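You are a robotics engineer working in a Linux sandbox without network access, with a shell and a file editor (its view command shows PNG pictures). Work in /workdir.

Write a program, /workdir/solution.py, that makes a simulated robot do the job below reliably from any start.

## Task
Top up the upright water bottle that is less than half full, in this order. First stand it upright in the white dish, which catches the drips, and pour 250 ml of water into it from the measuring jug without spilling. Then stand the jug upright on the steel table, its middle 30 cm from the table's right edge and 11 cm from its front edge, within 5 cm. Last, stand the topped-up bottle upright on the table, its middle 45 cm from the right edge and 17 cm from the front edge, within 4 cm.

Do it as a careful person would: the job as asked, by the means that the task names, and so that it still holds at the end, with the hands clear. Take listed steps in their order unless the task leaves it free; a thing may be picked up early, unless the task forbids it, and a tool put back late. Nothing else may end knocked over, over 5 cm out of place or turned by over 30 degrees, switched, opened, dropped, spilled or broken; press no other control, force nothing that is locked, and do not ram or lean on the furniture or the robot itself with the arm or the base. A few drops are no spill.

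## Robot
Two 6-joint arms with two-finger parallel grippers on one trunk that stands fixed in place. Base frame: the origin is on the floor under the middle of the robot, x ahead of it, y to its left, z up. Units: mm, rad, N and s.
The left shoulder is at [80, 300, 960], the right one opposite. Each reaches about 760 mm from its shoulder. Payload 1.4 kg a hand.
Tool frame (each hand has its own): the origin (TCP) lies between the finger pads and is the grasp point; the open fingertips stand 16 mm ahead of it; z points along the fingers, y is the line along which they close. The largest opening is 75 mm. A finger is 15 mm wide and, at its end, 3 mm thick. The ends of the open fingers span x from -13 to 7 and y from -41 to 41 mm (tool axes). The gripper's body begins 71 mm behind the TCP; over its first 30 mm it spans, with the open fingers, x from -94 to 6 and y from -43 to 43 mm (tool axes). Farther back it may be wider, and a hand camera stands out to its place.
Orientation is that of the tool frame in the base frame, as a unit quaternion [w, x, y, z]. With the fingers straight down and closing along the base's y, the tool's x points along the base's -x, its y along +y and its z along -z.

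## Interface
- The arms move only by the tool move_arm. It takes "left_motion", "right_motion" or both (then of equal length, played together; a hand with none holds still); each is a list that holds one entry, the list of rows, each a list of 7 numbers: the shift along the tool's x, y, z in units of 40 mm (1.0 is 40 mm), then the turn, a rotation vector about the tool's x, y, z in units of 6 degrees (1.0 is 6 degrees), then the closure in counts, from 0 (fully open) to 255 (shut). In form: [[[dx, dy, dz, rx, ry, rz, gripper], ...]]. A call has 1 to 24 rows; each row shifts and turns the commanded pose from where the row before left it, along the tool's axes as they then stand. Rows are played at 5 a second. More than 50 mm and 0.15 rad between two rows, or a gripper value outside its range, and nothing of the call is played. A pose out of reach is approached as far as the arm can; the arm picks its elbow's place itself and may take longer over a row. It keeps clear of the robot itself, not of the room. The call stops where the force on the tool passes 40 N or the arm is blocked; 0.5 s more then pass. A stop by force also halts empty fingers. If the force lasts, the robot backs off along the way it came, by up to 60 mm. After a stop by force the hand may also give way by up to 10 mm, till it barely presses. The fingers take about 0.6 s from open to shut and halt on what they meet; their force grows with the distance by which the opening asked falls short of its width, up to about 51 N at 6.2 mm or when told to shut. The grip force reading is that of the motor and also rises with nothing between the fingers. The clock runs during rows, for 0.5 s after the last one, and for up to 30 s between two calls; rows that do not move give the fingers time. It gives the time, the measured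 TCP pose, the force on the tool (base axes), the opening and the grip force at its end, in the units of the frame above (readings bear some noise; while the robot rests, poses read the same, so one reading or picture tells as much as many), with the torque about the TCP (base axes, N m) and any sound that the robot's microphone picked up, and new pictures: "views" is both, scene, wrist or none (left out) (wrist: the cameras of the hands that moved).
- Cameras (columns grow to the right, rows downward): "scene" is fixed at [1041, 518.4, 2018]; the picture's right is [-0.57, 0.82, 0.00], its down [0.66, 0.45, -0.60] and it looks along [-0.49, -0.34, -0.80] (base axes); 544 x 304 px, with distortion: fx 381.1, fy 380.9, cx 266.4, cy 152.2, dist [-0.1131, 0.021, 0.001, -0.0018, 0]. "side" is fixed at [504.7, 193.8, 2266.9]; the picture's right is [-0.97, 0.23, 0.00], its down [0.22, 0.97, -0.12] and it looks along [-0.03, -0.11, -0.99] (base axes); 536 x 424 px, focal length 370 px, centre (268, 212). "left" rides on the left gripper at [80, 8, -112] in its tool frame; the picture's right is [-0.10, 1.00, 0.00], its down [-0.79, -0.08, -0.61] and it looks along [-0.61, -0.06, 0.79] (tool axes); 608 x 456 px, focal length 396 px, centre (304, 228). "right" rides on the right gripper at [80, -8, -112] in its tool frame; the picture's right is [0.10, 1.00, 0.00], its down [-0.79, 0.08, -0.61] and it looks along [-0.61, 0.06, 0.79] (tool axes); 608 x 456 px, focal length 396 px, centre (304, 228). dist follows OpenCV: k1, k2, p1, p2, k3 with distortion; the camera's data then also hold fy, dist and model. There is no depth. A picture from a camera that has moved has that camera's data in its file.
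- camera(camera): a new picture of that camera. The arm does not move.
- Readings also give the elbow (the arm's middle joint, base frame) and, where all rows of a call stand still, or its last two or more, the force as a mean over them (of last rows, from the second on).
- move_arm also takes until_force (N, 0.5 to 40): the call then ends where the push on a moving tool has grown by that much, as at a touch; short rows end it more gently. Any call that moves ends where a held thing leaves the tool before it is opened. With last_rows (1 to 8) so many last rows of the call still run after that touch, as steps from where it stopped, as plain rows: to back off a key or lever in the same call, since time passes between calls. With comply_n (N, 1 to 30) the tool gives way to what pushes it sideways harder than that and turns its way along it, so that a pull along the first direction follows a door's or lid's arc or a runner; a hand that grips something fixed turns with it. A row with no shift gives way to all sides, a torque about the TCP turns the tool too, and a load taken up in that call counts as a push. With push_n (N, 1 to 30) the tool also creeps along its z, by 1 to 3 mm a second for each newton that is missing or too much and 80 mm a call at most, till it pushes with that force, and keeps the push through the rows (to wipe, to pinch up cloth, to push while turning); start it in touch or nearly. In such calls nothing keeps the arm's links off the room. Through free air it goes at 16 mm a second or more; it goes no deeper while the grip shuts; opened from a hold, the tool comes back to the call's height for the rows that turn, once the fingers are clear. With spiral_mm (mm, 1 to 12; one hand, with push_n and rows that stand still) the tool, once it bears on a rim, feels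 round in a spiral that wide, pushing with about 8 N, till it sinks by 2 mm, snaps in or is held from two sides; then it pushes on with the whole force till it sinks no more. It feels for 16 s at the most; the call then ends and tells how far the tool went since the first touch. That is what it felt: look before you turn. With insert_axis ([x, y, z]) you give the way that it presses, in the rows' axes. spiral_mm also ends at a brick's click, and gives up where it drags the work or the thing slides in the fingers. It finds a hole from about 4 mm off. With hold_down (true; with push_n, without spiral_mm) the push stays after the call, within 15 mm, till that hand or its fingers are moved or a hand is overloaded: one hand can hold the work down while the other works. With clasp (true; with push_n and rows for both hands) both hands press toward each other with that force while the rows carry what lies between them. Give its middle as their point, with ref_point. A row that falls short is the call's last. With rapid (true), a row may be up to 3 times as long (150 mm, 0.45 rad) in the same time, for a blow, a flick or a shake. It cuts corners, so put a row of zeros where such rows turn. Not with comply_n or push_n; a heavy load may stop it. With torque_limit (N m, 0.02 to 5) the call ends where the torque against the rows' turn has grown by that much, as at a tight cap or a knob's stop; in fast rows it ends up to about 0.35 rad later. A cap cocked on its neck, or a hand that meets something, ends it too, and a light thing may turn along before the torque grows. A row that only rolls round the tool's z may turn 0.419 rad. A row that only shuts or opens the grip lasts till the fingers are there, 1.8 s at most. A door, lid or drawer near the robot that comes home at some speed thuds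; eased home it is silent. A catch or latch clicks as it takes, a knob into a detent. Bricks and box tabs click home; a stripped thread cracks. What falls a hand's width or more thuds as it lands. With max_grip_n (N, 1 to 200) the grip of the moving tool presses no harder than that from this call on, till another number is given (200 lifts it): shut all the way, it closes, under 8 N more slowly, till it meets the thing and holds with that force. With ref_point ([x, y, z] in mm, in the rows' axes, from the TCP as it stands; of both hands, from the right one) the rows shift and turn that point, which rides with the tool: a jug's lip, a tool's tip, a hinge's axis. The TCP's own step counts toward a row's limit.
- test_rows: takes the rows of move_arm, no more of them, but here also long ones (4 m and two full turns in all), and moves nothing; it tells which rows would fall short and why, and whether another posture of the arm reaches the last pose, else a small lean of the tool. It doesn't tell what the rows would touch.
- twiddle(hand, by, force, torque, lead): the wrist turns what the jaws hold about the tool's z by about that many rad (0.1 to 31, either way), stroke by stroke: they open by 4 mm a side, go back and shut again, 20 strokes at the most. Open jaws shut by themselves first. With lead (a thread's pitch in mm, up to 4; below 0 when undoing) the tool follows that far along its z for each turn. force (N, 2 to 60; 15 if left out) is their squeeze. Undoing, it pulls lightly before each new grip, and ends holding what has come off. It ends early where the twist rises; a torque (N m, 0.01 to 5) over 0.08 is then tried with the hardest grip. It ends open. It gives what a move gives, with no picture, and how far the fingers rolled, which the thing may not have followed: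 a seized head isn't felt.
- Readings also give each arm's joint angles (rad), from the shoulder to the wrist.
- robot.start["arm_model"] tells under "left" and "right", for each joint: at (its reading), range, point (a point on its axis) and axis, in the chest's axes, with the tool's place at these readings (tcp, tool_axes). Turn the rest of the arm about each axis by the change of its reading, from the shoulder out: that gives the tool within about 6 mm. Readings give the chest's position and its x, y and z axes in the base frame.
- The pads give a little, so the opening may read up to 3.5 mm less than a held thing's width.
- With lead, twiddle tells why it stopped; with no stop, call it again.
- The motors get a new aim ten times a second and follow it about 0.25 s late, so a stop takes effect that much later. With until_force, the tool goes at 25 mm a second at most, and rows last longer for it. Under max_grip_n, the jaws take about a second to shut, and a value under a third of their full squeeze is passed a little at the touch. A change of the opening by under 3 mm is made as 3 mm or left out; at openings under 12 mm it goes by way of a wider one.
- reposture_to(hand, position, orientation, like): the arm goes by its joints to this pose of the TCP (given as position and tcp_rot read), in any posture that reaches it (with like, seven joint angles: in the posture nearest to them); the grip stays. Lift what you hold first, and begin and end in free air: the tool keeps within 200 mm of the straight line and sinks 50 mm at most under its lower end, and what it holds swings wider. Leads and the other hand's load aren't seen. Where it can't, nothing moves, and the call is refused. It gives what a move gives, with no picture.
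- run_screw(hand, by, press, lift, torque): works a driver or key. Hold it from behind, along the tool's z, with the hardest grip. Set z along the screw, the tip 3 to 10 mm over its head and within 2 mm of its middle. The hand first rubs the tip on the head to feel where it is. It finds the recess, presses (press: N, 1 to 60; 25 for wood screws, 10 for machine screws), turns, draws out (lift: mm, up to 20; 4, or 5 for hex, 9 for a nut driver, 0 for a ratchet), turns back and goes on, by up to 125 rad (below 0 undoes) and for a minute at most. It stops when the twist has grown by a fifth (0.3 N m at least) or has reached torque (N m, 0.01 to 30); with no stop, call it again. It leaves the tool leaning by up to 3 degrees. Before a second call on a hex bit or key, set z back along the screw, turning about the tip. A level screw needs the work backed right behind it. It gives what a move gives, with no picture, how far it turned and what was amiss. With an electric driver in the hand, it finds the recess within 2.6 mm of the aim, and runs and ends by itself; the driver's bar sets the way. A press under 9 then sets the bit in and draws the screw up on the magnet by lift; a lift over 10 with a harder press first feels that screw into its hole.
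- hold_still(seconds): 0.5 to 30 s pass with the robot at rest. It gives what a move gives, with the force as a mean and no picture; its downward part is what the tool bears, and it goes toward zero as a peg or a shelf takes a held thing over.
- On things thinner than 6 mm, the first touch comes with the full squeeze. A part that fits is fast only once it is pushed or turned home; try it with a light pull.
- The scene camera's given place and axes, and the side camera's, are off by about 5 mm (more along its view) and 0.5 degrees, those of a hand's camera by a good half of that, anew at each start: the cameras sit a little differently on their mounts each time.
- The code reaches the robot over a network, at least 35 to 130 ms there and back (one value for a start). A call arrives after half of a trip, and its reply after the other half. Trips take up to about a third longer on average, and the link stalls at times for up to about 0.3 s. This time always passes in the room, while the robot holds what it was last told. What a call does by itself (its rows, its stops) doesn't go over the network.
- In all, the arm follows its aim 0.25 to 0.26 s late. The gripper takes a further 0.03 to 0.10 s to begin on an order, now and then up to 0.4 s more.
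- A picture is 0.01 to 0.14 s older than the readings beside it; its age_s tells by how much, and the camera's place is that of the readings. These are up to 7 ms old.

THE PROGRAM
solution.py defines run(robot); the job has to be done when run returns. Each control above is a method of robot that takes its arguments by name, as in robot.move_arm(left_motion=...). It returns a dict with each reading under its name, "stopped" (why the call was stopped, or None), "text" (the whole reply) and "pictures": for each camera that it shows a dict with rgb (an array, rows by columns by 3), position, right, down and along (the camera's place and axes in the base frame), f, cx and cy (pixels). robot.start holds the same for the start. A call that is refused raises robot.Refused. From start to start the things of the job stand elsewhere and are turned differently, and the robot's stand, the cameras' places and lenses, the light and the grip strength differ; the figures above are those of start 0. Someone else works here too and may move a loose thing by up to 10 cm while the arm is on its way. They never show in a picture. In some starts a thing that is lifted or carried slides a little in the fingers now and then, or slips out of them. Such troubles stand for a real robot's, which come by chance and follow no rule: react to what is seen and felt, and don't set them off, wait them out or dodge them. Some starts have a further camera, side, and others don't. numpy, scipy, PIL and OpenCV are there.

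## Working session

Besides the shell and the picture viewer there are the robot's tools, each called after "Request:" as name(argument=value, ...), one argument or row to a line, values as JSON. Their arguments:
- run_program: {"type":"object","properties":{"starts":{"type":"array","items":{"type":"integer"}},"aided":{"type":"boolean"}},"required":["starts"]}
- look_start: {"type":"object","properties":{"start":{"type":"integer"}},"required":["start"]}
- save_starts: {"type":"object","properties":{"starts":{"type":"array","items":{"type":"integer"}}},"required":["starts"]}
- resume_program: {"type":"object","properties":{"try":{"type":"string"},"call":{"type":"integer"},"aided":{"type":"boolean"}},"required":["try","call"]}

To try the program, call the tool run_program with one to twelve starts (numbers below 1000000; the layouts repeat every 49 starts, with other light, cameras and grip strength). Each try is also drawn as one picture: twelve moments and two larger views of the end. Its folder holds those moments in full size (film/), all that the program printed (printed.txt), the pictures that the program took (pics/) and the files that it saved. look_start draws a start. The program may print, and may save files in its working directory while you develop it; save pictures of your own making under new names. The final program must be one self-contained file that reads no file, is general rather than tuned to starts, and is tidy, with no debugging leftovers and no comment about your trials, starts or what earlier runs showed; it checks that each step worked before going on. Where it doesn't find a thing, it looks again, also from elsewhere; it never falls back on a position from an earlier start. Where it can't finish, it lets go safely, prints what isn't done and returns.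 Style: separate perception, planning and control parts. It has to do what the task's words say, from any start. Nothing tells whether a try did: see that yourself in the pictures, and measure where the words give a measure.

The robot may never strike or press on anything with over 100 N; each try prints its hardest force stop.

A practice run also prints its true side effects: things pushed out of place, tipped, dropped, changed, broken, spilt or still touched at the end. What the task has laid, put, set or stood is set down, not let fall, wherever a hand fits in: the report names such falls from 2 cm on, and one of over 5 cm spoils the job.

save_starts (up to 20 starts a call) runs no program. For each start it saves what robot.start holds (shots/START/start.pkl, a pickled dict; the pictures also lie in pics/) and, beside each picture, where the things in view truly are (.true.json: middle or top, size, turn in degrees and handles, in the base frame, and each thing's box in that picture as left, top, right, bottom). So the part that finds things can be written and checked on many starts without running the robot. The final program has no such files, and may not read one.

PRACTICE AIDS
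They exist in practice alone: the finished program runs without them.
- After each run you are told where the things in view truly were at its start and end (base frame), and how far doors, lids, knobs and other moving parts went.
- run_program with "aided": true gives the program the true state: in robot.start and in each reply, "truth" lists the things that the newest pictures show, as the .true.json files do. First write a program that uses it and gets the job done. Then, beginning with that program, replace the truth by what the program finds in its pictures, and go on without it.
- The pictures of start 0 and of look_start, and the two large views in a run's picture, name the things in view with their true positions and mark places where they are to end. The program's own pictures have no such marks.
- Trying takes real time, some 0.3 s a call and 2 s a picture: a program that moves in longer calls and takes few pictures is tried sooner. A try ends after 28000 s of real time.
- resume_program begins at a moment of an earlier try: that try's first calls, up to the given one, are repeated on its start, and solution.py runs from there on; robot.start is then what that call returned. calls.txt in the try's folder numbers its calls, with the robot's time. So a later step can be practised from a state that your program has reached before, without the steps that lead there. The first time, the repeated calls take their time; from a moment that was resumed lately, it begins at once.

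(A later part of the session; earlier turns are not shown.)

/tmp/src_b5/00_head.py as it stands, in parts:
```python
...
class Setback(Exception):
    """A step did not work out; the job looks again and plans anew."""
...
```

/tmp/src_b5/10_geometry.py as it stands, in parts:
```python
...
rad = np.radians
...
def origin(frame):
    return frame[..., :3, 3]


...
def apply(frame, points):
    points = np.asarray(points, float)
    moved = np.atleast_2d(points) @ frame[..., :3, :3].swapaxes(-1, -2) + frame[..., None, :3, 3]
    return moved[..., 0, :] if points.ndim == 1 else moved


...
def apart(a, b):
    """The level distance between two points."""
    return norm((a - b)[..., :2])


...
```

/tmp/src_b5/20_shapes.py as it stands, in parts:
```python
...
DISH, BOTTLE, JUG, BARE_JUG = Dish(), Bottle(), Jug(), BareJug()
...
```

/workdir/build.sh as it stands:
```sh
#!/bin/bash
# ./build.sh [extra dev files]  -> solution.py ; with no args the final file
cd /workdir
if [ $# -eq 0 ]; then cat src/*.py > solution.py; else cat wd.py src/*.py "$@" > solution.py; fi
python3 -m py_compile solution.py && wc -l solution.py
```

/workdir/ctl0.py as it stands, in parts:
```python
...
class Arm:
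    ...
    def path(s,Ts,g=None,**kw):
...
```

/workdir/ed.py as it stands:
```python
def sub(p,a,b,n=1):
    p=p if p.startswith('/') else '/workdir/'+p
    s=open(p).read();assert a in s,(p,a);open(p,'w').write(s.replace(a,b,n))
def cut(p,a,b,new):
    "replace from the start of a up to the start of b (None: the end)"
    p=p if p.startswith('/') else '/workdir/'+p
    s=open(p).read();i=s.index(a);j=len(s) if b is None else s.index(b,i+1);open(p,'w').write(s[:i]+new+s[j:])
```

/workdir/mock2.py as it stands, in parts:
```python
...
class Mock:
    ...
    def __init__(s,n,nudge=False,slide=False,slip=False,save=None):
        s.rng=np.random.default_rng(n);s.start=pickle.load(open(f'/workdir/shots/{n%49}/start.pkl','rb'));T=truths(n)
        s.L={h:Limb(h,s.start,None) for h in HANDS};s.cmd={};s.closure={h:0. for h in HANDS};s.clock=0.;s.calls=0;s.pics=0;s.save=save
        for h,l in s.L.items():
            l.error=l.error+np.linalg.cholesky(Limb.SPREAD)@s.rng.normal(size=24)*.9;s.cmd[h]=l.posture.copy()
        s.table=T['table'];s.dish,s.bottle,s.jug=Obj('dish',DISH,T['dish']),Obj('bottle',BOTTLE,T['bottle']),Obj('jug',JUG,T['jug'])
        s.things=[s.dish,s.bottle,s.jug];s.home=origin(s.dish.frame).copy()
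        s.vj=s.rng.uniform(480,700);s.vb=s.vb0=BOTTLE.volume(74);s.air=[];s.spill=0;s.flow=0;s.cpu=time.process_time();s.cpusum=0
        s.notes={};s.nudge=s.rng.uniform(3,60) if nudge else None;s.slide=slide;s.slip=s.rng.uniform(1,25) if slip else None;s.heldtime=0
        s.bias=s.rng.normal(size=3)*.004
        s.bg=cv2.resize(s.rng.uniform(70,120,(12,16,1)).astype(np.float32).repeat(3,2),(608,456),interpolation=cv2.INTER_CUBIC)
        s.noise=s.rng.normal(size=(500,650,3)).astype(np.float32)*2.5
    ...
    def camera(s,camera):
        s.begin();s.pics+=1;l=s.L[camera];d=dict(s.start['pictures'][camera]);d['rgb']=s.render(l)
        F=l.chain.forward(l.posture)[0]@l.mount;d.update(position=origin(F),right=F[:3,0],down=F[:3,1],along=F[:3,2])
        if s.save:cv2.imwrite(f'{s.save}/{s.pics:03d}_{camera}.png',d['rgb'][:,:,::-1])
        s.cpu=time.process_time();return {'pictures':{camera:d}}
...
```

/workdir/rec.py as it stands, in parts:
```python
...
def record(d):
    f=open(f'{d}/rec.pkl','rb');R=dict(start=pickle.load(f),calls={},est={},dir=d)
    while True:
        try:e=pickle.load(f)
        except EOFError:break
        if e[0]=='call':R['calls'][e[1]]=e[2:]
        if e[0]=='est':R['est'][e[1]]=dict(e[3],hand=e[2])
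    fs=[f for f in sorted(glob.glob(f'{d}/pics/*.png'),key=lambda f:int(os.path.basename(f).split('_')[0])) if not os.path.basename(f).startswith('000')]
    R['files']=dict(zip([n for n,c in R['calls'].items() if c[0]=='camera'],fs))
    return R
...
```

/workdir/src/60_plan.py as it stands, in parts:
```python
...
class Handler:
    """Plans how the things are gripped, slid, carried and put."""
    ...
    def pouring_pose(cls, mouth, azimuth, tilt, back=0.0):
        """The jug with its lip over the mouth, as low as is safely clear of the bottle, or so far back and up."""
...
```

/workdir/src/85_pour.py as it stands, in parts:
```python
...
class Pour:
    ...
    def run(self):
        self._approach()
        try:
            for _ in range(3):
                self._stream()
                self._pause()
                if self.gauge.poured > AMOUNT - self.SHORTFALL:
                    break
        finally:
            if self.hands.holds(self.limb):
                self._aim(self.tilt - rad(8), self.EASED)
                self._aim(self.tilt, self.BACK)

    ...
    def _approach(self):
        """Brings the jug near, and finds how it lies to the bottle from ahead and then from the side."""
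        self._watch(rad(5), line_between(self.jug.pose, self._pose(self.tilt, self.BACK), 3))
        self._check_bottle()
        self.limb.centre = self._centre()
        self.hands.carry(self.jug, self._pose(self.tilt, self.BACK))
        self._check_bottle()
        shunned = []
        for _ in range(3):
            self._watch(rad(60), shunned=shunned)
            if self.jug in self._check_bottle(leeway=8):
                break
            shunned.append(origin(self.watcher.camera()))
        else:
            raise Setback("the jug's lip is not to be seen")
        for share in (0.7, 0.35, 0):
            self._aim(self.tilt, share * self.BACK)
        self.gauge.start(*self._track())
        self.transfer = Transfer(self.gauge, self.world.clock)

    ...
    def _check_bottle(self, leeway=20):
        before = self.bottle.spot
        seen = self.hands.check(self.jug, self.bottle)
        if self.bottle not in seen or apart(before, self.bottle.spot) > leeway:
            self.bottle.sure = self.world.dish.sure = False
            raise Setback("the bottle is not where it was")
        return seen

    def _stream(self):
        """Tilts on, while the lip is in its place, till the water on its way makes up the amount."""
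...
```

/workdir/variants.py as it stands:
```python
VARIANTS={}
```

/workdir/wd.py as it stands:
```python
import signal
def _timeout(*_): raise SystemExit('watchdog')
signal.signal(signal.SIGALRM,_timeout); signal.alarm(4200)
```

```bash
cd /workdir && export OMP_NUM_THREADS=1 OPENBLAS_NUM_THREADS=1 && cat > /tmp/e.py <<'E'
import sys;sys.path.insert(0,'/workdir')
from ed import *
P='src/85_pour.py'
sub(P,'''        try:
            for _ in range(3):
                self._stream()
''','''        try:
            self._close_in()
            for _ in range(3):
                self._stream()
''')
sub(P,'''            if self.jug in self._check_bottle(leeway=8):
                break
            shunned.append(origin(self.watcher.camera()))
        else:
            raise Setback("the jug's lip is not to be seen")
        for share in (0.7, 0.35, 0):
''','''            if self.jug in self._check_bottle(leeway=8):
                return
            shunned.append(origin(self.watcher.camera()))
        raise Setback("the jug's lip is not to be seen")

    def _close_in(self):
        """Brings the lip over the mouth by stages, for the arm strays when its joints turn back."""
        for share in (0.7, 0.35, 0):
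''')
E
python3 /tmp/e.py && cat > t69.py <<'E'
from rec import *
for d in sorted(glob.glob('runs/02[0-9]_*')):
    R=record(d);ns=sorted(R['est']);o=[]
    for a,b in zip(ns,ns[1:]):
        if '_check_bottle<_approach' in R['est'][b]['where']:o.append(round(float(apart(origin(R['est'][a]['poses']['bottle']),origin(R['est'][b]['poses']['bottle']))),1))
    print(d[5:],o,end='; ')
E
timeout 300 python3 t69.py; echo; python3 - <<'E'
from dev import *
for t in (28,32,36,40,45,50,55,60,70):
    F=Handler.pouring_pose(np.zeros(3),0.,rad(t));print(t,apply(F,JUG.LIP).round(1))
E
sed -n 1,200p mock2.py
```

```text
020_start11 [1.8, 0.3, 0.3]; 020_start19 [1.2, 0.1, 0.2]; 020_start24 [1.2, 0.3, 0.4]; 020_start25 [1.6, 0.1, 0.2]; 020_start36 [1.2, 0.4, 0.2]; 020_start38 [1.4, 0.3, 0.4]; 020_start55 [1.1, 0.5, 0.3]; 020_start9 [1.2, 1.3, 0.8]; 021_start49 [0.4, 0.1, 0.9]; 021_start51 [1.6, 0.1, 0.3]; 021_start52 [1.8, 0.3, 0.2]; 021_start53 [1.6, 0.4, 0.2]; 021_start56 [0.7, 0.4, 0.2]; 021_start57 [1.1, 0.3, 0.2]; 021_start59 [0.9, 0.5, 0.3]; 021_start61 [0.9, 0.0, 0.1]; 022_start111 [0.8, 0.2, 0.3]; 022_start113 [1.1, 0.5, 0.5]; 022_start114 [0.6, 0.3, 0.5]; 022_start115 [1.1, 1.1, 0.2]; 022_start116 [0.3, 0.1, 0.2]; 022_start118 [3.4, 0.2, 0.3]; 022_start120 [0.9, 0.5, 0.6]; 022_start124 [1.7, 0.2, 0.2]; 
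28 [-3.   0.  24.5]
32 [-3.   0.  22.1]
36 [-3.   0.  19.2]
40 [-3.   0.  16.6]
45 [-3.   0.  13.7]
50 [-3.   0.  11.8]
55 [-3.   0.  10.1]
60 [-3.   0.   8.5]
70 [-3.  0.  8.]
"offline mock: soft arms, grasping, dish drag, pouring, crude renderer"
from dev import *
import traceback,io,contextlib
class Obj:
    def __init__(s,name,shape,frame): s.name,s.shape,s.frame,s.holder,s.rel,s.mode=name,shape,frame,None,None,None
class Mock:
    class Refused(Exception): pass
    def __init__(s,n,nudge=False,slide=False,slip=False,save=None):
        s.rng=np.random.default_rng(n);s.start=pickle.load(open(f'/workdir/shots/{n%49}/start.pkl','rb'));T=truths(n)
        s.L={h:Limb(h,s.start,None) for h in HANDS};s.cmd={};s.closure={h:0. for h in HANDS};s.clock=0.;s.calls=0;s.pics=0;s.save=save
        for h,l in s.L.items():
            l.error=l.error+np.linalg.cholesky(Limb.SPREAD)@s.rng.normal(size=24)*.9;s.cmd[h]=l.posture.copy()
        s.table=T['table'];s.dish,s.bottle,s.jug=Obj('dish',DISH,T['dish']),Obj('bottle',BOTTLE,T['bottle']),Obj('jug',JUG,T['jug'])
        s.things=[s.dish,s.bottle,s.jug];s.home=origin(s.dish.frame).copy()
        s.vj=s.rng.uniform(480,700);s.vb=s.vb0=BOTTLE.volume(74);s.air=[];s.spill=0;s.flow=0;s.cpu=time.process_time();s.cpusum=0
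        s.notes={};s.nudge=s.rng.uniform(3,60) if nudge else None;s.slide=slide;s.slip=s.rng.uniform(1,25) if slip else None;s.heldtime=0
        s.bias=s.rng.normal(size=3)*.004
        s.bg=cv2.resize(s.rng.uniform(70,120,(12,16,1)).astype(np.float32).repeat(3,2),(608,456),interpolation=cv2.INTER_CUBIC)
        s.noise=s.rng.normal(size=(500,650,3)).astype(np.float32)*2.5
    def note(s,k,v,worse=max):
        old=s.notes.get(k);s.notes[k]=(round(float(v),1),round(s.clock)) if old is None or worse(old[0],v)!=old[0] else old
    def weight(s,o): return {'dish':0,'jug':1.7+s.vj*WATER_WEIGHT,'bottle':.25+s.vb*WATER_WEIGHT}[o.name]
    def floor(s,o): return 894 if o is s.bottle and apart(origin(o.frame),origin(s.dish.frame))<40 else 890
    def held(s,h): return next((o for o in s.things if o.holder==h),None)
    def step(s,dt):
        s.clock+=dt
        for h,l in s.L.items():
            o=s.held(h);fr=np.array([.006,.008,.008,.02,.02,.02])
            def at(w):
                q=l.posture
                for _ in range(2):
                    want=s.cmd[h]-w*l.chain.sag(q,l.centre);q=np.clip(l.posture,want-fr,want+fr)
                return q
            if o is None or o.mode=='rim':
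                l.weight=0;l.posture=at(min(s.weight(o)*.2,1.5) if o else 0)
                if o:
                    F=l.tool()@o.rel;p=apply(F,o.pt);F=standing((0,0,890),yaw_of(F));o.frame=shifted(F,(p-apply(F,o.pt))*(1,1,0));s.note('rim z err',abs(p[2]-890-o.pt[2]))
            else:
                c=Handler.CENTRES[o.name]+((25*tilt_of(o.frame),0,0) if o is s.jug else 0);l.centre=apply(o.rel,c);W=s.weight(o)
                def low(w):
                    l.weight=w;F=l.tool(at(w))@o.rel;return F[2,3]-s.floor(o)
                w=W
                if low(W)<0:
                    a,b=-60,W
                    for _ in range(12):
                        w=(a+b)/2
                        if low(w)<0:b=w
                        else:a=w
                    s.note('press '+o.name,-w)
                l.weight=w;l.posture=at(w);o.frame=l.tool()@o.rel
                if w==W:
                    s.heldtime+=dt
                    if s.slide and s.rng.random()<dt/12:
                        o.rel=nudged(o.rel,np.linalg.cholesky(Thing.slide(type('x',(),{'frame':o.rel}),1.5)+1e-9*np.eye(6))@s.rng.normal(size=6));print(f'   [slide {o.name} {s.clock:.0f}]')
                    if s.slip and s.heldtime>s.slip and o.frame[2,3]<960 and (o is s.jug or not 40<apart(origin(o.frame),origin(s.dish.frame))<95):
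                        s.slip=None;print(f'   [slip {o.name} {s.clock:.0f}]');s.release(o);l.opening=0
            # fingers
            want=75*(1-s.closure[h]/255);o=s.held(h)
            if o and want>l.opening+1:s.release(o);o=None
            if not o:
                l.opening=float(np.clip(want,l.opening-90*dt,l.opening+125*dt))
                if want<5:s.grasp(h)
        b,d=origin(s.bottle.frame),origin(s.dish.frame)
        if b[2]<930:
            g=apart(b,d)
            if 22<g<50: s.dish.frame=shifted(s.dish.frame,unit((b-d)*(1,1,0))*(g-22));s.note('dish pulled',g-22)
            elif 50<=g<88: s.note('HIT bottle-dish',min(g-50,88-g))
        for o in s.things[1:]:
            for p in s.things:
                if p is not o and not(o is s.bottle and p is s.dish):
                    g=p.shape.distance(apply(inverse(p.frame)@o.frame,JUG.wall[:,::6].reshape(-1,3) if o is s.jug else o.shape.skin)).min()+(3 if o.frame[2,3]>1000 or p.frame[2,3]>1000 else 0)
                    if g<0:s.note(f'HIT {o.name}-{p.name}',-g)
        bl={h:l.balls() for h,l in s.L.items()};s.near=[h for h,l in s.L.items() if l.opening<45]
        for h,B in bl.items():
            for p in s.things:
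                g=(p.shape.distance(apply(inverse(p.frame),B.centres))-B.radii)[6 if p is s.dish and h in s.near else 0 if p is s.dish else 6:].min()
                if g<0:s.note(f'HIT {h}-{p.name}',-g)
            bx=Room.FURNITURE+origin(s.table);e=B.centres[:,None];g=(box_distance(np.maximum(bx[:,0]-e,e-bx[:,1]))-B.radii[:,None]).min(0)
            if g.min()<0:s.note(f'HIT {h}-box{np.argmin(g)}',-g.min())
        g=(pair_distances(bl['left'].centres,bl['right'].centres)-bl['right'].radii-bl['left'].radii[:,None]).min()
        if g<0:s.note('HIT arms',-g)
        # water
        F=s.jug.frame;head=max(s.vj-JUG.capacity(tilt_of(F))-15,0);s.flow=head/3.6;out=min(s.flow*dt,head);s.vj-=out
        if out>.01:
            hit=apply(F,JUG.LIP)+heading(yaw_of(F))*(1+s.flow*.2);m=apply(s.bottle.frame,BOTTLE.MOUTH);off=apart(hit,m)
            s.note('stream off',off);s.note('flow',s.flow);s.note('lip low',hit[2]-m[2],min);s.note('lip high',hit[2]-m[2])
            share=np.clip((13.5-off)/6,0,1);s.air.append((s.clock+.25,out*share));s.spill+=out*(1-share)
        s.vb+=sum(v for t,v in s.air if t<=s.clock);s.air=[a for a in s.air if a[0]>s.clock]
        if s.nudge and s.clock>s.nudge:
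            o=s.things[s.rng.integers(3)];F=shifted(o.frame,heading(s.rng.uniform(0,7))*s.rng.uniform(40,100));rel=origin(F)-origin(s.table)
            free=all(p is o or apart(origin(F),origin(p.frame))>150 and apart(origin(o.frame),origin(p.frame))>40 for p in s.things) and 60<rel[0]<230 and rel[1]>170
            free=free and all((o.shape.distance(apply(inverse(G),B.centres))-B.radii).min()>30 for B in bl.values() for G in (F,o.frame))
            if free and not o.holder:
                o.frame=F;s.nudge=None;print(f'   [nudge {o.name} {s.clock:.0f}]')
                if o is s.dish:s.home=origin(F).copy()
    def grasp(s,h):
        l=s.L[h];T=l.tool();rim=[p for p in JUG.rim[0]-UP*5]
        for o,mode,pts,w in [(s.bottle,'neck',np.outer(np.arange(214,233,2),UP),24),(s.jug,'bar',JUG.bar[0],10),(s.jug,'rim',np.array(rim),7),(s.dish,'rim',circle(57,33,80)[0],5)]:
            if l.opening>w:continue
            P=apply(inverse(T)@o.frame,pts);ok=(np.abs(P[:,0]+3)<10)&(P[:,2]<(12 if mode!='neck' else 8))&(P[:,2]>-30)&(np.abs(P[:,1])<(36 if mode=='neck' else 18))
            if ok.any() and not o.holder and l.opening>w-20:
                k=np.argmin(np.where(ok,norm(P*(1,.1,.3)),1e9));s.note('grasp off '+mode,abs(P[k,1]))
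                o.rel=shifted(inverse(T)@o.frame,(0,-P[k,1],0));o.holder,o.mode,o.pt=h,mode,pts[k];l.opening=w;l.centre=apply(o.rel,Handler.CENTRES[o.name])
                if mode!='neck':
                    want=bearing(pts[k])+np.pi if mode=='rim' else rad(-3.9);turn=wrap(2*(bearing(T[:3,1])-yaw_of(o.frame)-want))/2
                    s.note('swing '+o.name,abs(np.degrees(turn)));p=apply(T@o.rel,pts[k]);o.rel=inverse(T)@standing(p,turn)@shifted(T@o.rel,-p)
                if mode=='bar':o.rel=pose(axes=rotation((rad(s.rng.normal()*.5),0,rad(s.rng.normal()*2))))@o.rel
                return
    def release(s,o):
        s.note('fall '+o.name,o.frame[2,3]-s.floor(o));s.note('tilt at release',np.degrees(tilt_of(o.frame)))
        o.frame=standing((*origin(o.frame)[:2],s.floor(o)),yaw_of(o.frame));o.holder=None
    def begin(s):
        dt=time.process_time()-s.cpu;s.cpusum+=dt;s.calls+=1
        assert s.calls<1500
        for _ in range(int(np.ceil((dt+.09)/.4))):s.step((dt+.09)/np.ceil((dt+.09)/.4))
    def reply(s,stopped=None):
        r={'clock':s.clock,'stopped':stopped,'text':''}
        for h,l in s.L.items():
            r[h+'_joint angles']=np.insert(l.posture,2,0).tolist();r[h+'_gripper_width']=l.opening;r[h+'_force']=[0,0,0];r[h+'_finger_force']=25*bool(s.held(h))
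        s.cpu=time.process_time();return r
    def ik(s,h,T):
        c=s.L[h].chain;q=s.cmd[h].copy()
        for _ in range(12):
            tool,points,axes=c.forward(q);st=step_between(tool,T);e=np.r_[tool[:3,:3]@st[:3],200*tool[:3,:3]@st[3:]]
            if norm(e)<.01:break
            J=np.concatenate([np.cross(axes,origin(tool)-points),200*axes],-1);q=q+np.linalg.solve(J@J.T+4*np.eye(6),J@e)
        if norm(e)>3 or c.margin(q)<-.01:s.note('short '+h,max(norm(e),-c.margin(q)*300))
        s.note('sing '+h,abs(np.sin(q[4])),min);s.note('wristrad '+h,apart(points[3],points[0]),min)
        return np.clip(q,c.low-.2,c.high)
    def move_arm(s,max_grip_n=None,views=None,**kw):
        s.begin()
        for h in HANDS:
            for row in kw.get(h+'_motion',[[]])[0]:
                row=np.array(row);assert len(kw[h+'_motion'][0])<=24 and 0<=row[6]<=255
                if norm(row[:3])*40>50 or norm(row[3:6])*rad(6)>.15:print('REFUSED',row);raise s.Refused('row too long')
                s.cmd[h]=s.ik(h,nudged(s.L[h].chain.forward(s.cmd[h])[0],row[:6]*np.repeat([40,rad(6)],3)));s.closure[h]=row[6];s.step(.2)
        s.step(.25);s.step(.25)
        for h,l in s.L.items():s.note('lead at rows',norm(origin(l.chain.forward(s.cmd[h])[0])-origin(l.chain.forward(l.posture)[0])))
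        return s.reply()
    def reposture_to(s,hand,position,orientation,like):
        s.begin();a=s.cmd[hand];b=np.array(like)[Chain.JOINTS]
        for k in (.33,.67,1,1):s.cmd[hand]=a+(b-a)*k;s.step(.2)
        return s.reply()
    def camera(s,camera):
        s.begin();s.pics+=1;l=s.L[camera];d=dict(s.start['pictures'][camera]);d['rgb']=s.render(l)
        F=l.chain.forward(l.posture)[0]@l.mount;d.update(position=origin(F),right=F[:3,0],down=F[:3,1],along=F[:3,2])
        if s.save:cv2.imwrite(f'{s.save}/{s.pics:03d}_{camera}.png',d['rgb'][:,:,::-1])
        s.cpu=time.process_time();return {'pictures':{camera:d}}
    def render(s,l):
        C=inverse(l.camera());im=s.bg.copy();P=l.lens
        def px(F,p):
            c=apply(C@F,np.array(p,float));return np.int32(np.clip(P.pixels(c[c[:,2]>25]),-3000,3000)*8)
        def mask(polys,hull=True):
            m=np.zeros((456,608),np.uint8)
            for p in polys:
                if len(p)>2:cv2.fillPoly(m,[cv2.convexHull(p) if hull else p],255,cv2.LINE_AA,3)
            return cv2.erode(m,np.ones((2,2)))//2+cv2.erode(m,np.ones((2,2)),anchor=(0,0))//2
        def blend(m,col,a=1.):
            x,y,w,h=cv2.boundingRect(m);k=m[y:y+h,x:x+w,None]*np.float32(a/255);v=im[y:y+h,x:x+w];v+=(np.float32(col)-v)*k
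        def line(p,col,closed=False):
            m=np.zeros((456,608),np.uint8);cv2.polylines(m,[p],closed,255,1,cv2.LINE_AA,3);blend(m,col)
        blend(mask([px(s.table,lattice(np.linspace(0,600,20),np.linspace(0,1300,30)))]),(125,122,120))
        for pts,_,k in TABLE.lines[:2]:line(px(s.table,pts),(230,230,225))
        eye=origin(l.camera());order=sorted(s.things,key=lambda o:-apart(origin(o.frame),eye)-(50 if o is s.dish else 0))
        for o in order:
            F=o.frame
            if o is s.dish:
                blend(mask([px(F,np.r_[circle(50.7,0,40)[0],circle(58.5,38,40)[0]])]),(160,156,140));blend(mask([px(F,circle(61.2,40,60)[0])]),(225,220,200))
            elif o is s.bottle:
                S=np.r_[BOTTLE.samples[:-1:2],[(12.6,232.5)]];rings=[circle(r,z,24)[0] for r,z in S]
                blend(mask([px(F,np.r_[a,b]) for a,b in zip(rings,rings[1:])]),(30,70,125),.85)
                lv=BOTTLE.level(s.vb)+s.rng.normal()*min(s.flow/8,2);zs=np.linspace(3,lv,14);rings=[circle(BOTTLE.radius_at(z)-.6,z,24)[0] for z in zs]
                blend(mask([px(F,np.r_[a,b]) for a,b in zip(rings,rings[1:])]),(58,100,140),.9)
                if apart(origin(F),origin(s.dish.frame))<40:
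                    a=bearing(apply(inverse(s.dish.frame),eye))+np.linspace(-1,1,20)
                    blend(mask([px(s.dish.frame,np.r_[heading(a)*50.7,heading(a[::-1])*58.5+UP*38])],False),(160,156,140))
            else:
                W=JUG.wall[:,::4];rings=[circle(50.6,1.7,60)[0],W[8],W[16],W[19],W[22],JUG.rim[0]]
                blend(mask([px(F,np.r_[a,b]) for a,b in zip(rings,rings[1:])]),(185,185,178),.33);line(px(F,JUG.rim[0]),(200,200,195),True)
                e=apply(inverse(F),eye);p,_,r=JUG.bar_sides(e);vis=~JUG.covers(e,p,0)
                blend(mask([px(F,[p[k]+r[k],p[k]-r[k],p[k+1]+r[k+1],p[k+1]-r[k+1]]) for k in range(len(p)-1) if vis[k]]),(195,195,188),.55)
        o=next(x for x in s.L.values() if x is not l);B=o.balls();c=apply(C,B.centres);m=np.zeros((456,608),np.uint8)
        near=min(norm(origin(t.frame)-eye) for t in s.things)
        for p,r in zip(c,B.radii):
            if p[2]>r and norm(p)<near+60:cv2.circle(m,tuple(int(v) for v in np.clip(P.pixels(p),-3000,3000)),int(.7*r*P.focal[0]/p[2]),255,-1)
        blend(m,(45,45,45));blend(cv2.erode(np.uint8(~P._clear_pixels(l.opening))*255,np.ones((15,15))),(40,40,40))
        a,b=s.rng.integers(40,size=2);return np.uint8(np.clip(im+s.noise[a:a+456,b:b+608],0,255))
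    def result(s):
        t=origin(s.table);j=apart(apply(s.jug.frame,(-14.7,0,0)),t+JUG_GOAL);j2=apart(origin(s.jug.frame),t+JUG_GOAL);b=apart(origin(s.bottle.frame),t+BOTTLE_GOAL);d=apart(origin(s.dish.frame),s.home)
        ok=max(j,j2)<50 and b<40 and d<50 and abs(s.vb-s.vb0-250)<25 and s.spill<5 and not any(o.holder for o in s.things)
        return f"{'OK  ' if ok else 'FAIL'} in {s.vb-s.vb0:.0f} spill {s.spill:.0f} jug {j:.0f}/{j2:.0f} bottle {b:.0f} dish {d:.0f}/{np.degrees(yaw_of(s.dish.frame)):.0f} t {s.clock:.0f} cpu {s.cpusum:.0f} calls {s.calls} pics {s.pics}"
def trace(cls,names,M):
    for n in names:
        f=cls.__dict__[n];f=getattr(f,'orig',f)
        def g(self,*a,_f=f,_n=n,**k):
            print(f'  {M.clock:6.1f} {_n}');return _f(self,*a,**k)
        g.orig=f;g.__name__=n;setattr(cls,n,g)
if __name__=='__main__':
    opts={a:True for a in sys.argv[1:] if a in('nudge','slide','slip')};V='-v' in sys.argv
    for n in [int(a) for a in sys.argv[1:] if a.isdigit()]:
```

```bash
cd /workdir && export OMP_NUM_THREADS=1 OPENBLAS_NUM_THREADS=1 && sed -i 's/alarm(4200)/alarm(6500)/' wd.py && python3 - <<'E'
from ed import *
sub('rec.py',"R['est'][e[1]]=dict(e[3],hand=e[2])","R['est'][e[1]]=dict(e[3],hand=e[2],where=e[3]['where'].replace('_track<_close_in','_approach').replace('_track<_look','_look'))")
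E
(timeout 560 python3 mock2.py 27 29 30 31 > /tmp/m1.txt 2>&1 &  timeout 560 python3 mock2.py 32 33 34 37 slide > /tmp/m2.txt 2>&1; wait); cut -c1-420 /tmp/m1.txt /tmp/m2.txt
```

```text
Done: poured 252 ml.
27 OK   in 255 spill 0 jug 5/9 bottle 17 dish 33/-4 t 225 cpu 41 calls 228 pics 71 (49s)
     stream off=6.6@160
Done: poured 258 ml.
29 OK   in 262 spill 0 jug 6/9 bottle 1 dish 0/0 t 223 cpu 36 calls 229 pics 70 (44s)
     HIT right-jug=0.6@73 stream off=7.5@155
Done: poured 260 ml.
30 OK   in 264 spill 0 jug 6/9 bottle 4 dish 0/0 t 199 cpu 34 calls 198 pics 61 (42s)
     stream off=3.4@132
Done: poured 253 ml.
31 OK   in 257 spill 0 jug 5/10 bottle 3 dish 0/0 t 244 cpu 39 calls 241 pics 74 (48s)
     stream off=3.1@172
   [slide jug 123]
   [slide jug 126]
   [slide jug 140]
   [slide jug 146]
   [slide jug 153]
   [slide jug 161]
   [slide jug 164]
   [slide jug 165]
   [slide jug 182]
   [slide jug 182]
   [slide jug 185]
   [slide jug 192]
   [slide jug 198]
   [slide jug 210]
Done: poured 250 ml.
32 OK   in 252 spill 3 jug 4/10 bottle 2 dish 28/-7 t 257 cpu 51 calls 249 pics 80 (60s)
     stream off=8.5@185
   [slide jug 99]
   [slide jug 100]
   [slide jug 102]
   [slide jug 108]
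   [slide jug 119]
   [slide jug 120]
   [slide jug 153]
   [slide jug 158]
   [slide jug 173]
   [slide bottle 207]
Done: poured 249 ml.
33 OK   in 250 spill 0 jug 14/7 bottle 3 dish 0/0 t 224 cpu 38 calls 227 pics 72 (47s)
     HIT right-jug=2.3@99 stream off=6.6@147 HIT right-box0=26.9@176
   [slide bottle 46]
   [slide jug 79]
   [slide jug 93]
   [slide jug 100]
   [slide jug 140]
   [slide jug 142]
   [slide jug 156]
   [slide jug 160]
   [slide jug 167]
   [slide bottle 209]
Done: poured 249 ml.
34 OK   in 253 spill 0 jug 11/9 bottle 10 dish 0/0 t 215 cpu 37 calls 209 pics 62 (45s)
     stream off=4.7@138 HIT right-jug=1.4@156
   [slide jug 105]
   [slide jug 117]
   [slide jug 120]
   [slide jug 138]
   [slide jug 140]
   [slide jug 148]
   [slide jug 173]
   [slide jug 183]
   [slide bottle 215]
   [slide bottle 221]
   [slide bottle 223]
   [slide bottle 232]
Done: poured 252 ml.
37 OK   in 256 spill 1 jug 7/12 bottle 15 dish 0/0 t 241 cpu 40 calls 240 pics 70 (48s)
     stream off=8.3@143 HIT right-box0=21.6@186
```

```bash
cd /workdir && ./build.sh devlog.py variants.py
```

```text
2370 solution.py
```

Request:
run_program(
  starts=[174,176,177,178,179,180,181,184],
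  aided=true,
)

```text
start 174: the program ran to its end; ended at 261 s after 251 calls; force stops 0; side effects: none; picture: runs/023_start174/film.png
truly, at the start (base frame, mm): part-filled water bottle middle [629.0, 128.0, 1007.0], turned -63.0 degrees; dish top [621.0, 7.0, 894.0], turned -4.0 degrees; measuring jug middle [655.0, -164.0, 962.0], turned -88.0 degrees; filling table apron top [585.0, 120.0, 890.0], turned -90.0 degrees; white plastic dish middle [621.0, 7.0, 910.0], turned -4.0 degrees; pump switch middle [634.0, -519.0, 1179.0], turned to -0.0 degrees (shut 0.0, open 90.0); sediment filter bowl middle [664.0, -627.0, 756.0], turned -90.0 degrees
truly, at the end (base frame, mm): part-filled water bottle middle [655.0, -88.0, 1007.0], turned -96.0 degrees; dish top [589.0, -9.0, 894.0], turned -13.0 degrees; measuring jug middle [586.0, -233.0, 962.0], turned -81.0 degrees; filling table apron top [585.0, 120.0, 890.0], turned -90.0 degrees; white plastic dish middle [589.0, -9.0, 910.0], turned -13.0 degrees; pump switch middle [634.0, -519.0, 1179.0], turned to -0.0 degrees (shut 0.0, open 90.0); plastic bottle middle [845.0, 75.0, 963.0], turned -107.0 degrees; plastic bottle middle [896.0, 11.0, 922.0], turned -109.0 degrees; plastic bottle middle [906.0, -44.0, 957.0], turned 100.0 degrees; plastic bottle middle [930.0, 215.0, 1032.0], turned -97.0 degrees; plastic bottle middle [926.0, -167.0, 900.0], turned -105.0 degrees; plastic bottle middle [980.0, 102.0, 1040.0], turned 64.0 degrees; plastic bottle middle [998.0, 84.0, 977.0], turned -117.0 degrees; bottle cap middle [896.0, -314.0, 847.0], turned -90.0 degrees; bottle cap middle [895.0, -278.0, 847.0], turned -90.0 degrees
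truly, parts that move: pump switch turns from 0 (shut) to 90 (open) degrees: -0 at the start, -0 to -0 on the way, -0 at the end; right filling tap turns from 0 (shut) to 90 (open) degrees: 90 at the start, 90 to 90 on the way, 90 at the end
Done: poured 246 ml.
clock 261 real 3014

start 176: the program ran to its end; ended at 218 s after 217 calls; force stops 0; side effects: none; picture: runs/023_start176/film.png
truly, at the start (base frame, mm): part-filled water bottle middle [669.0, 160.0, 1007.0], turned 119.0 degrees; dish top [545.0, 60.0, 894.0], turned -90.0 degrees; measuring jug middle [597.0, -154.0, 962.0], turned -108.0 degrees; filling table apron top [585.0, 170.0, 890.0], turned -90.0 degrees; white plastic dish middle [545.0, 60.0, 910.0], turned -90.0 degrees; sediment filter bowl middle [664.0, -577.0, 756.0], turned -90.0 degrees
truly, at the end (base frame, mm): part-filled water bottle middle [650.0, 7.0, 1007.0], turned 107.0 degrees; dish top [545.0, 60.0, 894.0], turned -90.0 degrees; measuring jug middle [585.0, -148.0, 962.0], turned -72.0 degrees; filling table apron top [585.0, 170.0, 890.0], turned -90.0 degrees; white plastic dish middle [545.0, 60.0, 910.0], turned -90.0 degrees; plastic bottle middle [845.0, 125.0, 963.0], turned -107.0 degrees; plastic bottle middle [896.0, 61.0, 922.0], turned -109.0 degrees; plastic bottle middle [906.0, 6.0, 957.0], turned 100.0 degrees; plastic bottle middle [930.0, 265.0, 1032.0], turned -97.0 degrees
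truly, parts that move: pump switch turns from 0 (shut) to 90 (open) degrees: -0 at the start, -0 to -0 on the way, -0 at the end; right filling tap turns from 0 (shut) to 90 (open) degrees: 90 at the start, 90 to 90 on the way, 90 at the end
Done: poured 249 ml.
clock 218 real 2762

start 177: the program ran to its end; ended at 226 s after 211 calls; force stops 0; side effects: none; picture: runs/023_start177/film.png
truly, at the start (base frame, mm): part-filled water bottle middle [648.0, 126.0, 1007.0], turned -6.0 degrees; dish top [545.0, 10.0, 894.0], turned -90.0 degrees; measuring jug middle [674.0, -219.0, 962.0], turned -72.0 degrees; filling table apron top [585.0, 120.0, 890.0], turned -90.0 degrees; white plastic dish middle [545.0, 10.0, 910.0], turned -90.0 degrees; pump switch middle [634.0, -519.0, 1179.0], turned to -0.0 degrees (shut 0.0, open 90.0); sediment filter bowl middle [664.0, -627.0, 756.0], turned -90.0 degrees
truly, at the end (base frame, mm): part-filled water bottle middle [651.0, -69.0, 1007.0], turned -31.0 degrees; dish top [545.0, 10.0, 894.0], turned -90.0 degrees; measuring jug middle [585.0, -232.0, 962.0], turned -81.0 degrees; filling table apron top [585.0, 120.0, 890.0], turned -90.0 degrees; white plastic dish middle [545.0, 10.0, 910.0], turned -90.0 degrees; pump switch middle [634.0, -519.0, 1179.0], turned to -0.0 degrees (shut 0.0, open 90.0); plastic bottle middle [845.0, 75.0, 963.0], turned -107.0 degrees; plastic bottle middle [896.0, 11.0, 922.0], turned -109.0 degrees; plastic bottle middle [906.0, -44.0, 957.0], turned 100.0 degrees; water bottle middle [913.0, -442.0, 957.0], turned -8.0 degrees; bottle cap middle [896.0, -314.0, 847.0], turned -90.0 degrees; plastic bottle middle [930.0, 215.0, 1032.0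], turned -97.0 degrees; bottle cap middle [895.0, -278.0, 847.0], turned -90.0 degrees
truly, parts that move: pump switch turns from 0 (shut) to 90 (open) degrees: -0 at the start, -0 to -0 on the way, -0 at the end; right filling tap turns from 0 (shut) to 90 (open) degrees: 90 at the start, 90 to 90 on the way, 90 at the end
Done: poured 247 ml.
clock 226 real 2924

start 178: the program ran to its end; ended at 257 s after 246 calls; force stops 0; side effects: none; picture: runs/023_start178/film.png
truly, at the start (base frame, mm): part-filled water bottle middle [627.0, 136.0, 1007.0], turned -101.0 degrees; dish top [564.0, 15.0, 894.0], turned 179.0 degrees; measuring jug middle [557.0, -290.0, 962.0], turned -21.0 degrees; filling table apron top [585.0, 120.0, 890.0], turned -90.0 degrees; white plastic dish middle [564.0, 15.0, 910.0], turned 179.0 degrees
truly, at the end (base frame, mm): part-filled water bottle middle [650.0, -69.0, 1007.0], turned -124.0 degrees; dish top [564.0, 15.0, 894.0], turned 179.0 degrees; measuring jug middle [587.0, -229.0, 962.0], turned -81.0 degrees; filling table apron top [585.0, 120.0, 890.0], turned -90.0 degrees; white plastic dish middle [564.0, 15.0, 910.0], turned 179.0 degrees; pump switch middle [634.0, -519.0, 1179.0], turned to -0.0 degrees (shut 0.0, open 90.0); plastic bottle middle [845.0, 75.0, 963.0], turned -107.0 degrees; plastic bottle middle [896.0, 11.0, 922.0], turned -109.0 degrees; plastic bottle middle [906.0, -44.0, 957.0], turned 100.0 degrees; plastic bottle middle [930.0, 215.0, 1032.0], turned -97.0 degrees; water bottle middle [913.0, -442.0, 957.0], turned -8.0 degrees; bottle cap middle [896.0, -314.0, 847.0], turned -90.0 degrees; bottle cap middle [895.0, -278.0, 847.0], turned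 -90.0 degrees; plastic bottle middle [926.0, -167.0, 900.0], turned -105.0 degrees; bottle cap middle [896.0, -244.0, 847.0], turned -90.0 degrees
truly, parts that move: pump switch turns from 0 (shut) to 90 (open) degrees: -0 at the start, -0 to -0 on the way, -0 at the end; right filling tap turns from 0 (shut) to 90 (open) degrees: 90 at the start, 90 to 90 on the way, 90 at the end
Done: poured 240 ml.
clock 257 real 3082

start 179: the program ran to its end; ended at 144 s after 81 calls; force stops 0; side effects: none; picture: runs/023_start179/film.png
truly, at the start (base frame, mm): part-filled water bottle middle [662.0, 138.0, 1007.0], turned 159.0 degrees; dish top [588.0, -28.0, 894.0], turned 96.0 degrees; measuring jug middle [638.0, -217.0, 962.0], turned -155.0 degrees; filling table apron top [585.0, 120.0, 890.0], turned -90.0 degrees; white plastic dish middle [588.0, -28.0, 910.0], turned 96.0 degrees; pump switch middle [634.0, -519.0, 1179.0], turned to -0.0 degrees (shut 0.0, open 90.0); sediment filter bowl middle [664.0, -627.0, 756.0], turned -90.0 degrees
truly, at the end (base frame, mm): part-filled water bottle middle [571.0, -3.0, 1011.0], turned 144.0 degrees; dish top [570.0, -3.0, 894.0], turned 103.0 degrees; measuring jug middle [638.0, -217.0, 962.0], turned -155.0 degrees; filling table apron top [585.0, 120.0, 890.0], turned -90.0 degrees; white plastic dish middle [570.0, -3.0, 910.0], turned 103.0 degrees; pump switch middle [634.0, -519.0, 1179.0], turned to -0.0 degrees (shut 0.0, open 90.0); plastic bottle middle [845.0, 75.0, 963.0], turned -107.0 degrees; plastic bottle middle [896.0, 11.0, 922.0], turned -109.0 degrees; water bottle middle [913.0, -442.0, 957.0], turned -8.0 degrees; bottle cap middle [896.0,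 -314.0, 847.0], turned -90.0 degrees; bottle cap middle [895.0, -278.0, 847.0], turned -90.0 degrees; bottle cap middle [896.0, -244.0, 847.0], turned -90.0 degrees; water bottle middle [916.0, -509.0, 1007.0], turned 145.0 degrees; plastic bottle middle [906.0, -44.0, 957.0], turned 100.0 degrees; plastic bottle middle [926.0, -167.0, 900.0], turned -105.0 degrees; bottle cap middle [926.0, -291.0, 847.0], turned -90.0 degrees
truly, parts that move: pump switch turns from 0 (shut) to 90 (open) degrees: -0 at the start, -0 to -0 on the way, -0 at the end
Setback: the jug is not where it was
Setback: the jug is not where it was
Not done: the pouring (0 ml are in); standing the jug at its place; standing the bottle at its place
clock 144 real 835

start 180: the program ran to its end; ended at 214 s after 213 calls; force stops 0; side effects: none; picture: runs/023_start180/film.png
truly, at the start (base frame, mm): part-filled water bottle middle [639.0, 127.0, 1007.0], turned 174.0 degrees; dish top [545.0, 10.0, 894.0], turned -90.0 degrees; measuring jug middle [544.0, -166.0, 962.0], turned -74.0 degrees; filling table apron top [585.0, 120.0, 890.0], turned -90.0 degrees; white plastic dish middle [545.0, 10.0, 910.0], turned -90.0 degrees; sediment filter bowl middle [664.0, -627.0, 756.0], turned -90.0 degrees
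truly, at the end (base frame, mm): part-filled water bottle middle [651.0, -75.0, 1007.0], turned 159.0 degrees; dish top [545.0, 10.0, 894.0], turned -90.0 degrees; measuring jug middle [586.0, -236.0, 962.0], turned -82.0 degrees; filling table apron top [585.0, 120.0, 890.0], turned -90.0 degrees; white plastic dish middle [545.0, 10.0, 910.0], turned -90.0 degrees; plastic bottle middle [845.0, 75.0, 963.0], turned -107.0 degrees; plastic bottle middle [896.0, 11.0, 922.0], turned -109.0 degrees; plastic bottle middle [906.0, -44.0, 957.0], turned 100.0 degrees; plastic bottle middle [926.0, -167.0, 900.0], turned -105.0 degrees; bottle cap middle [896.0, -314.0, 847.0], turned -90.0 degrees; bottle cap middle [895.0, -278.0, 847.0], turned -90.0 degrees; plastic bottle middle [930.0, 215.0, 1032.0], turned -97.0 degrees; bottle cap middle [896.0, -244.0, 847.0], turned -90.0 degrees
truly, parts that move: pump switch turns from 0 (shut) to 90 (open) degrees: -0 at the start, -0 to -0 on the way, -0 at the end; right filling tap turns from 0 (shut) to 90 (open) degrees: 90 at the start, 90 to 90 on the way, 90 at the end
Done: poured 243 ml.
clock 214 real 2846

start 181: the program ran to its end; ended at 232 s after 222 calls; force stops 0; side effects: none; picture: runs/023_start181/film.png
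truly, at the start (base frame, mm): part-filled water bottle middle [628.0, 125.0, 1007.0], turned 0.0 degrees; dish top [537.0, 12.0, 894.0], turned -98.0 degrees; measuring jug middle [528.0, -221.0, 962.0], turned -43.0 degrees; filling table apron top [535.0, 120.0, 890.0], turned -90.0 degrees; white plastic dish middle [537.0, 12.0, 910.0], turned -98.0 degrees
truly, at the end (base frame, mm): part-filled water bottle middle [606.0, -73.0, 1007.0], turned -34.0 degrees; dish top [537.0, 12.0, 894.0], turned -98.0 degrees; measuring jug middle [535.0, -225.0, 962.0], turned -78.0 degrees; filling table apron top [535.0, 120.0, 890.0], turned -90.0 degrees; white plastic dish middle [537.0, 12.0, 910.0], turned -98.0 degrees; plastic bottle middle [795.0, 75.0, 963.0], turned -107.0 degrees; pump switch middle [584.0, -519.0, 1179.0], turned to -0.0 degrees (shut 0.0, open 90.0); plastic bottle middle [846.0, 11.0, 922.0], turned -109.0 degrees; plastic bottle middle [856.0, -44.0, 957.0], turned 100.0 degrees; plastic bottle middle [880.0, 215.0, 1032.0], turned -97.0 degrees; plastic bottle middle [876.0, -167.0, 900.0], turned -105.0 degrees; plastic bottle middle [930.0, 102.0, 1040.0], turned 64.0 degrees; plastic bottle middle [948.0, 84.0, 977.0], turned -117.0 degrees
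truly, parts that move: pump switch turns from 0 (shut) to 90 (open) degrees: -0 at the start, -0 to -0 on the way, -0 at the end; right filling tap turns from 0 (shut) to 90 (open) degrees: 90 at the start, 90 to 90 on the way, 90 at the end
Done: poured 258 ml.
clock 232 real 2906

start 184: the program ran to its end; ended at 232 s after 230 calls; force stops 0; side effects: none; picture: runs/023_start184/film.png
truly, at the start (base frame, mm): part-filled water bottle middle [628.0, 119.0, 1007.0], turned 40.0 degrees; dish top [495.0, 10.0, 894.0], turned -90.0 degrees; measuring jug middle [548.0, -183.0, 962.0], turned -133.0 degrees; filling table apron top [535.0, 120.0, 890.0], turned -90.0 degrees; white plastic dish middle [495.0, 10.0, 910.0], turned -90.0 degrees
truly, at the end (base frame, mm): part-filled water bottle middle [601.0, -75.0, 1007.0], turned 16.0 degrees; dish top [495.0, 10.0, 894.0], turned -90.0 degrees; measuring jug middle [535.0, -231.0, 962.0], turned -80.0 degrees; filling table apron top [535.0, 120.0, 890.0], turned -90.0 degrees; white plastic dish middle [495.0, 10.0, 910.0], turned -90.0 degrees; pump switch middle [584.0, -519.0, 1179.0], turned to -0.0 degrees (shut 0.0, open 90.0); plastic bottle middle [795.0, 75.0, 963.0], turned -107.0 degrees; plastic bottle middle [846.0, 11.0, 922.0], turned -109.0 degrees; water bottle middle [863.0, -442.0, 957.0], turned -8.0 degrees; bottle cap middle [846.0, -314.0, 847.0], turned -90.0 degrees; plastic bottle middle [856.0, -44.0, 957.0], turned 100.0 degrees; bottle cap middle [845.0, -278.0, 847.0], turned -90.0 degrees
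truly, parts that move: pump switch turns from 0 (shut) to 90 (open) degrees: -0 at the start, -0 to -0 on the way, -0 at the end; right filling tap turns from 0 (shut) to 90 (open) degrees: 90 at the start, 90 to 90 on the way, 90 at the end
Done: poured 246 ml.
clock 232 real 2834
```

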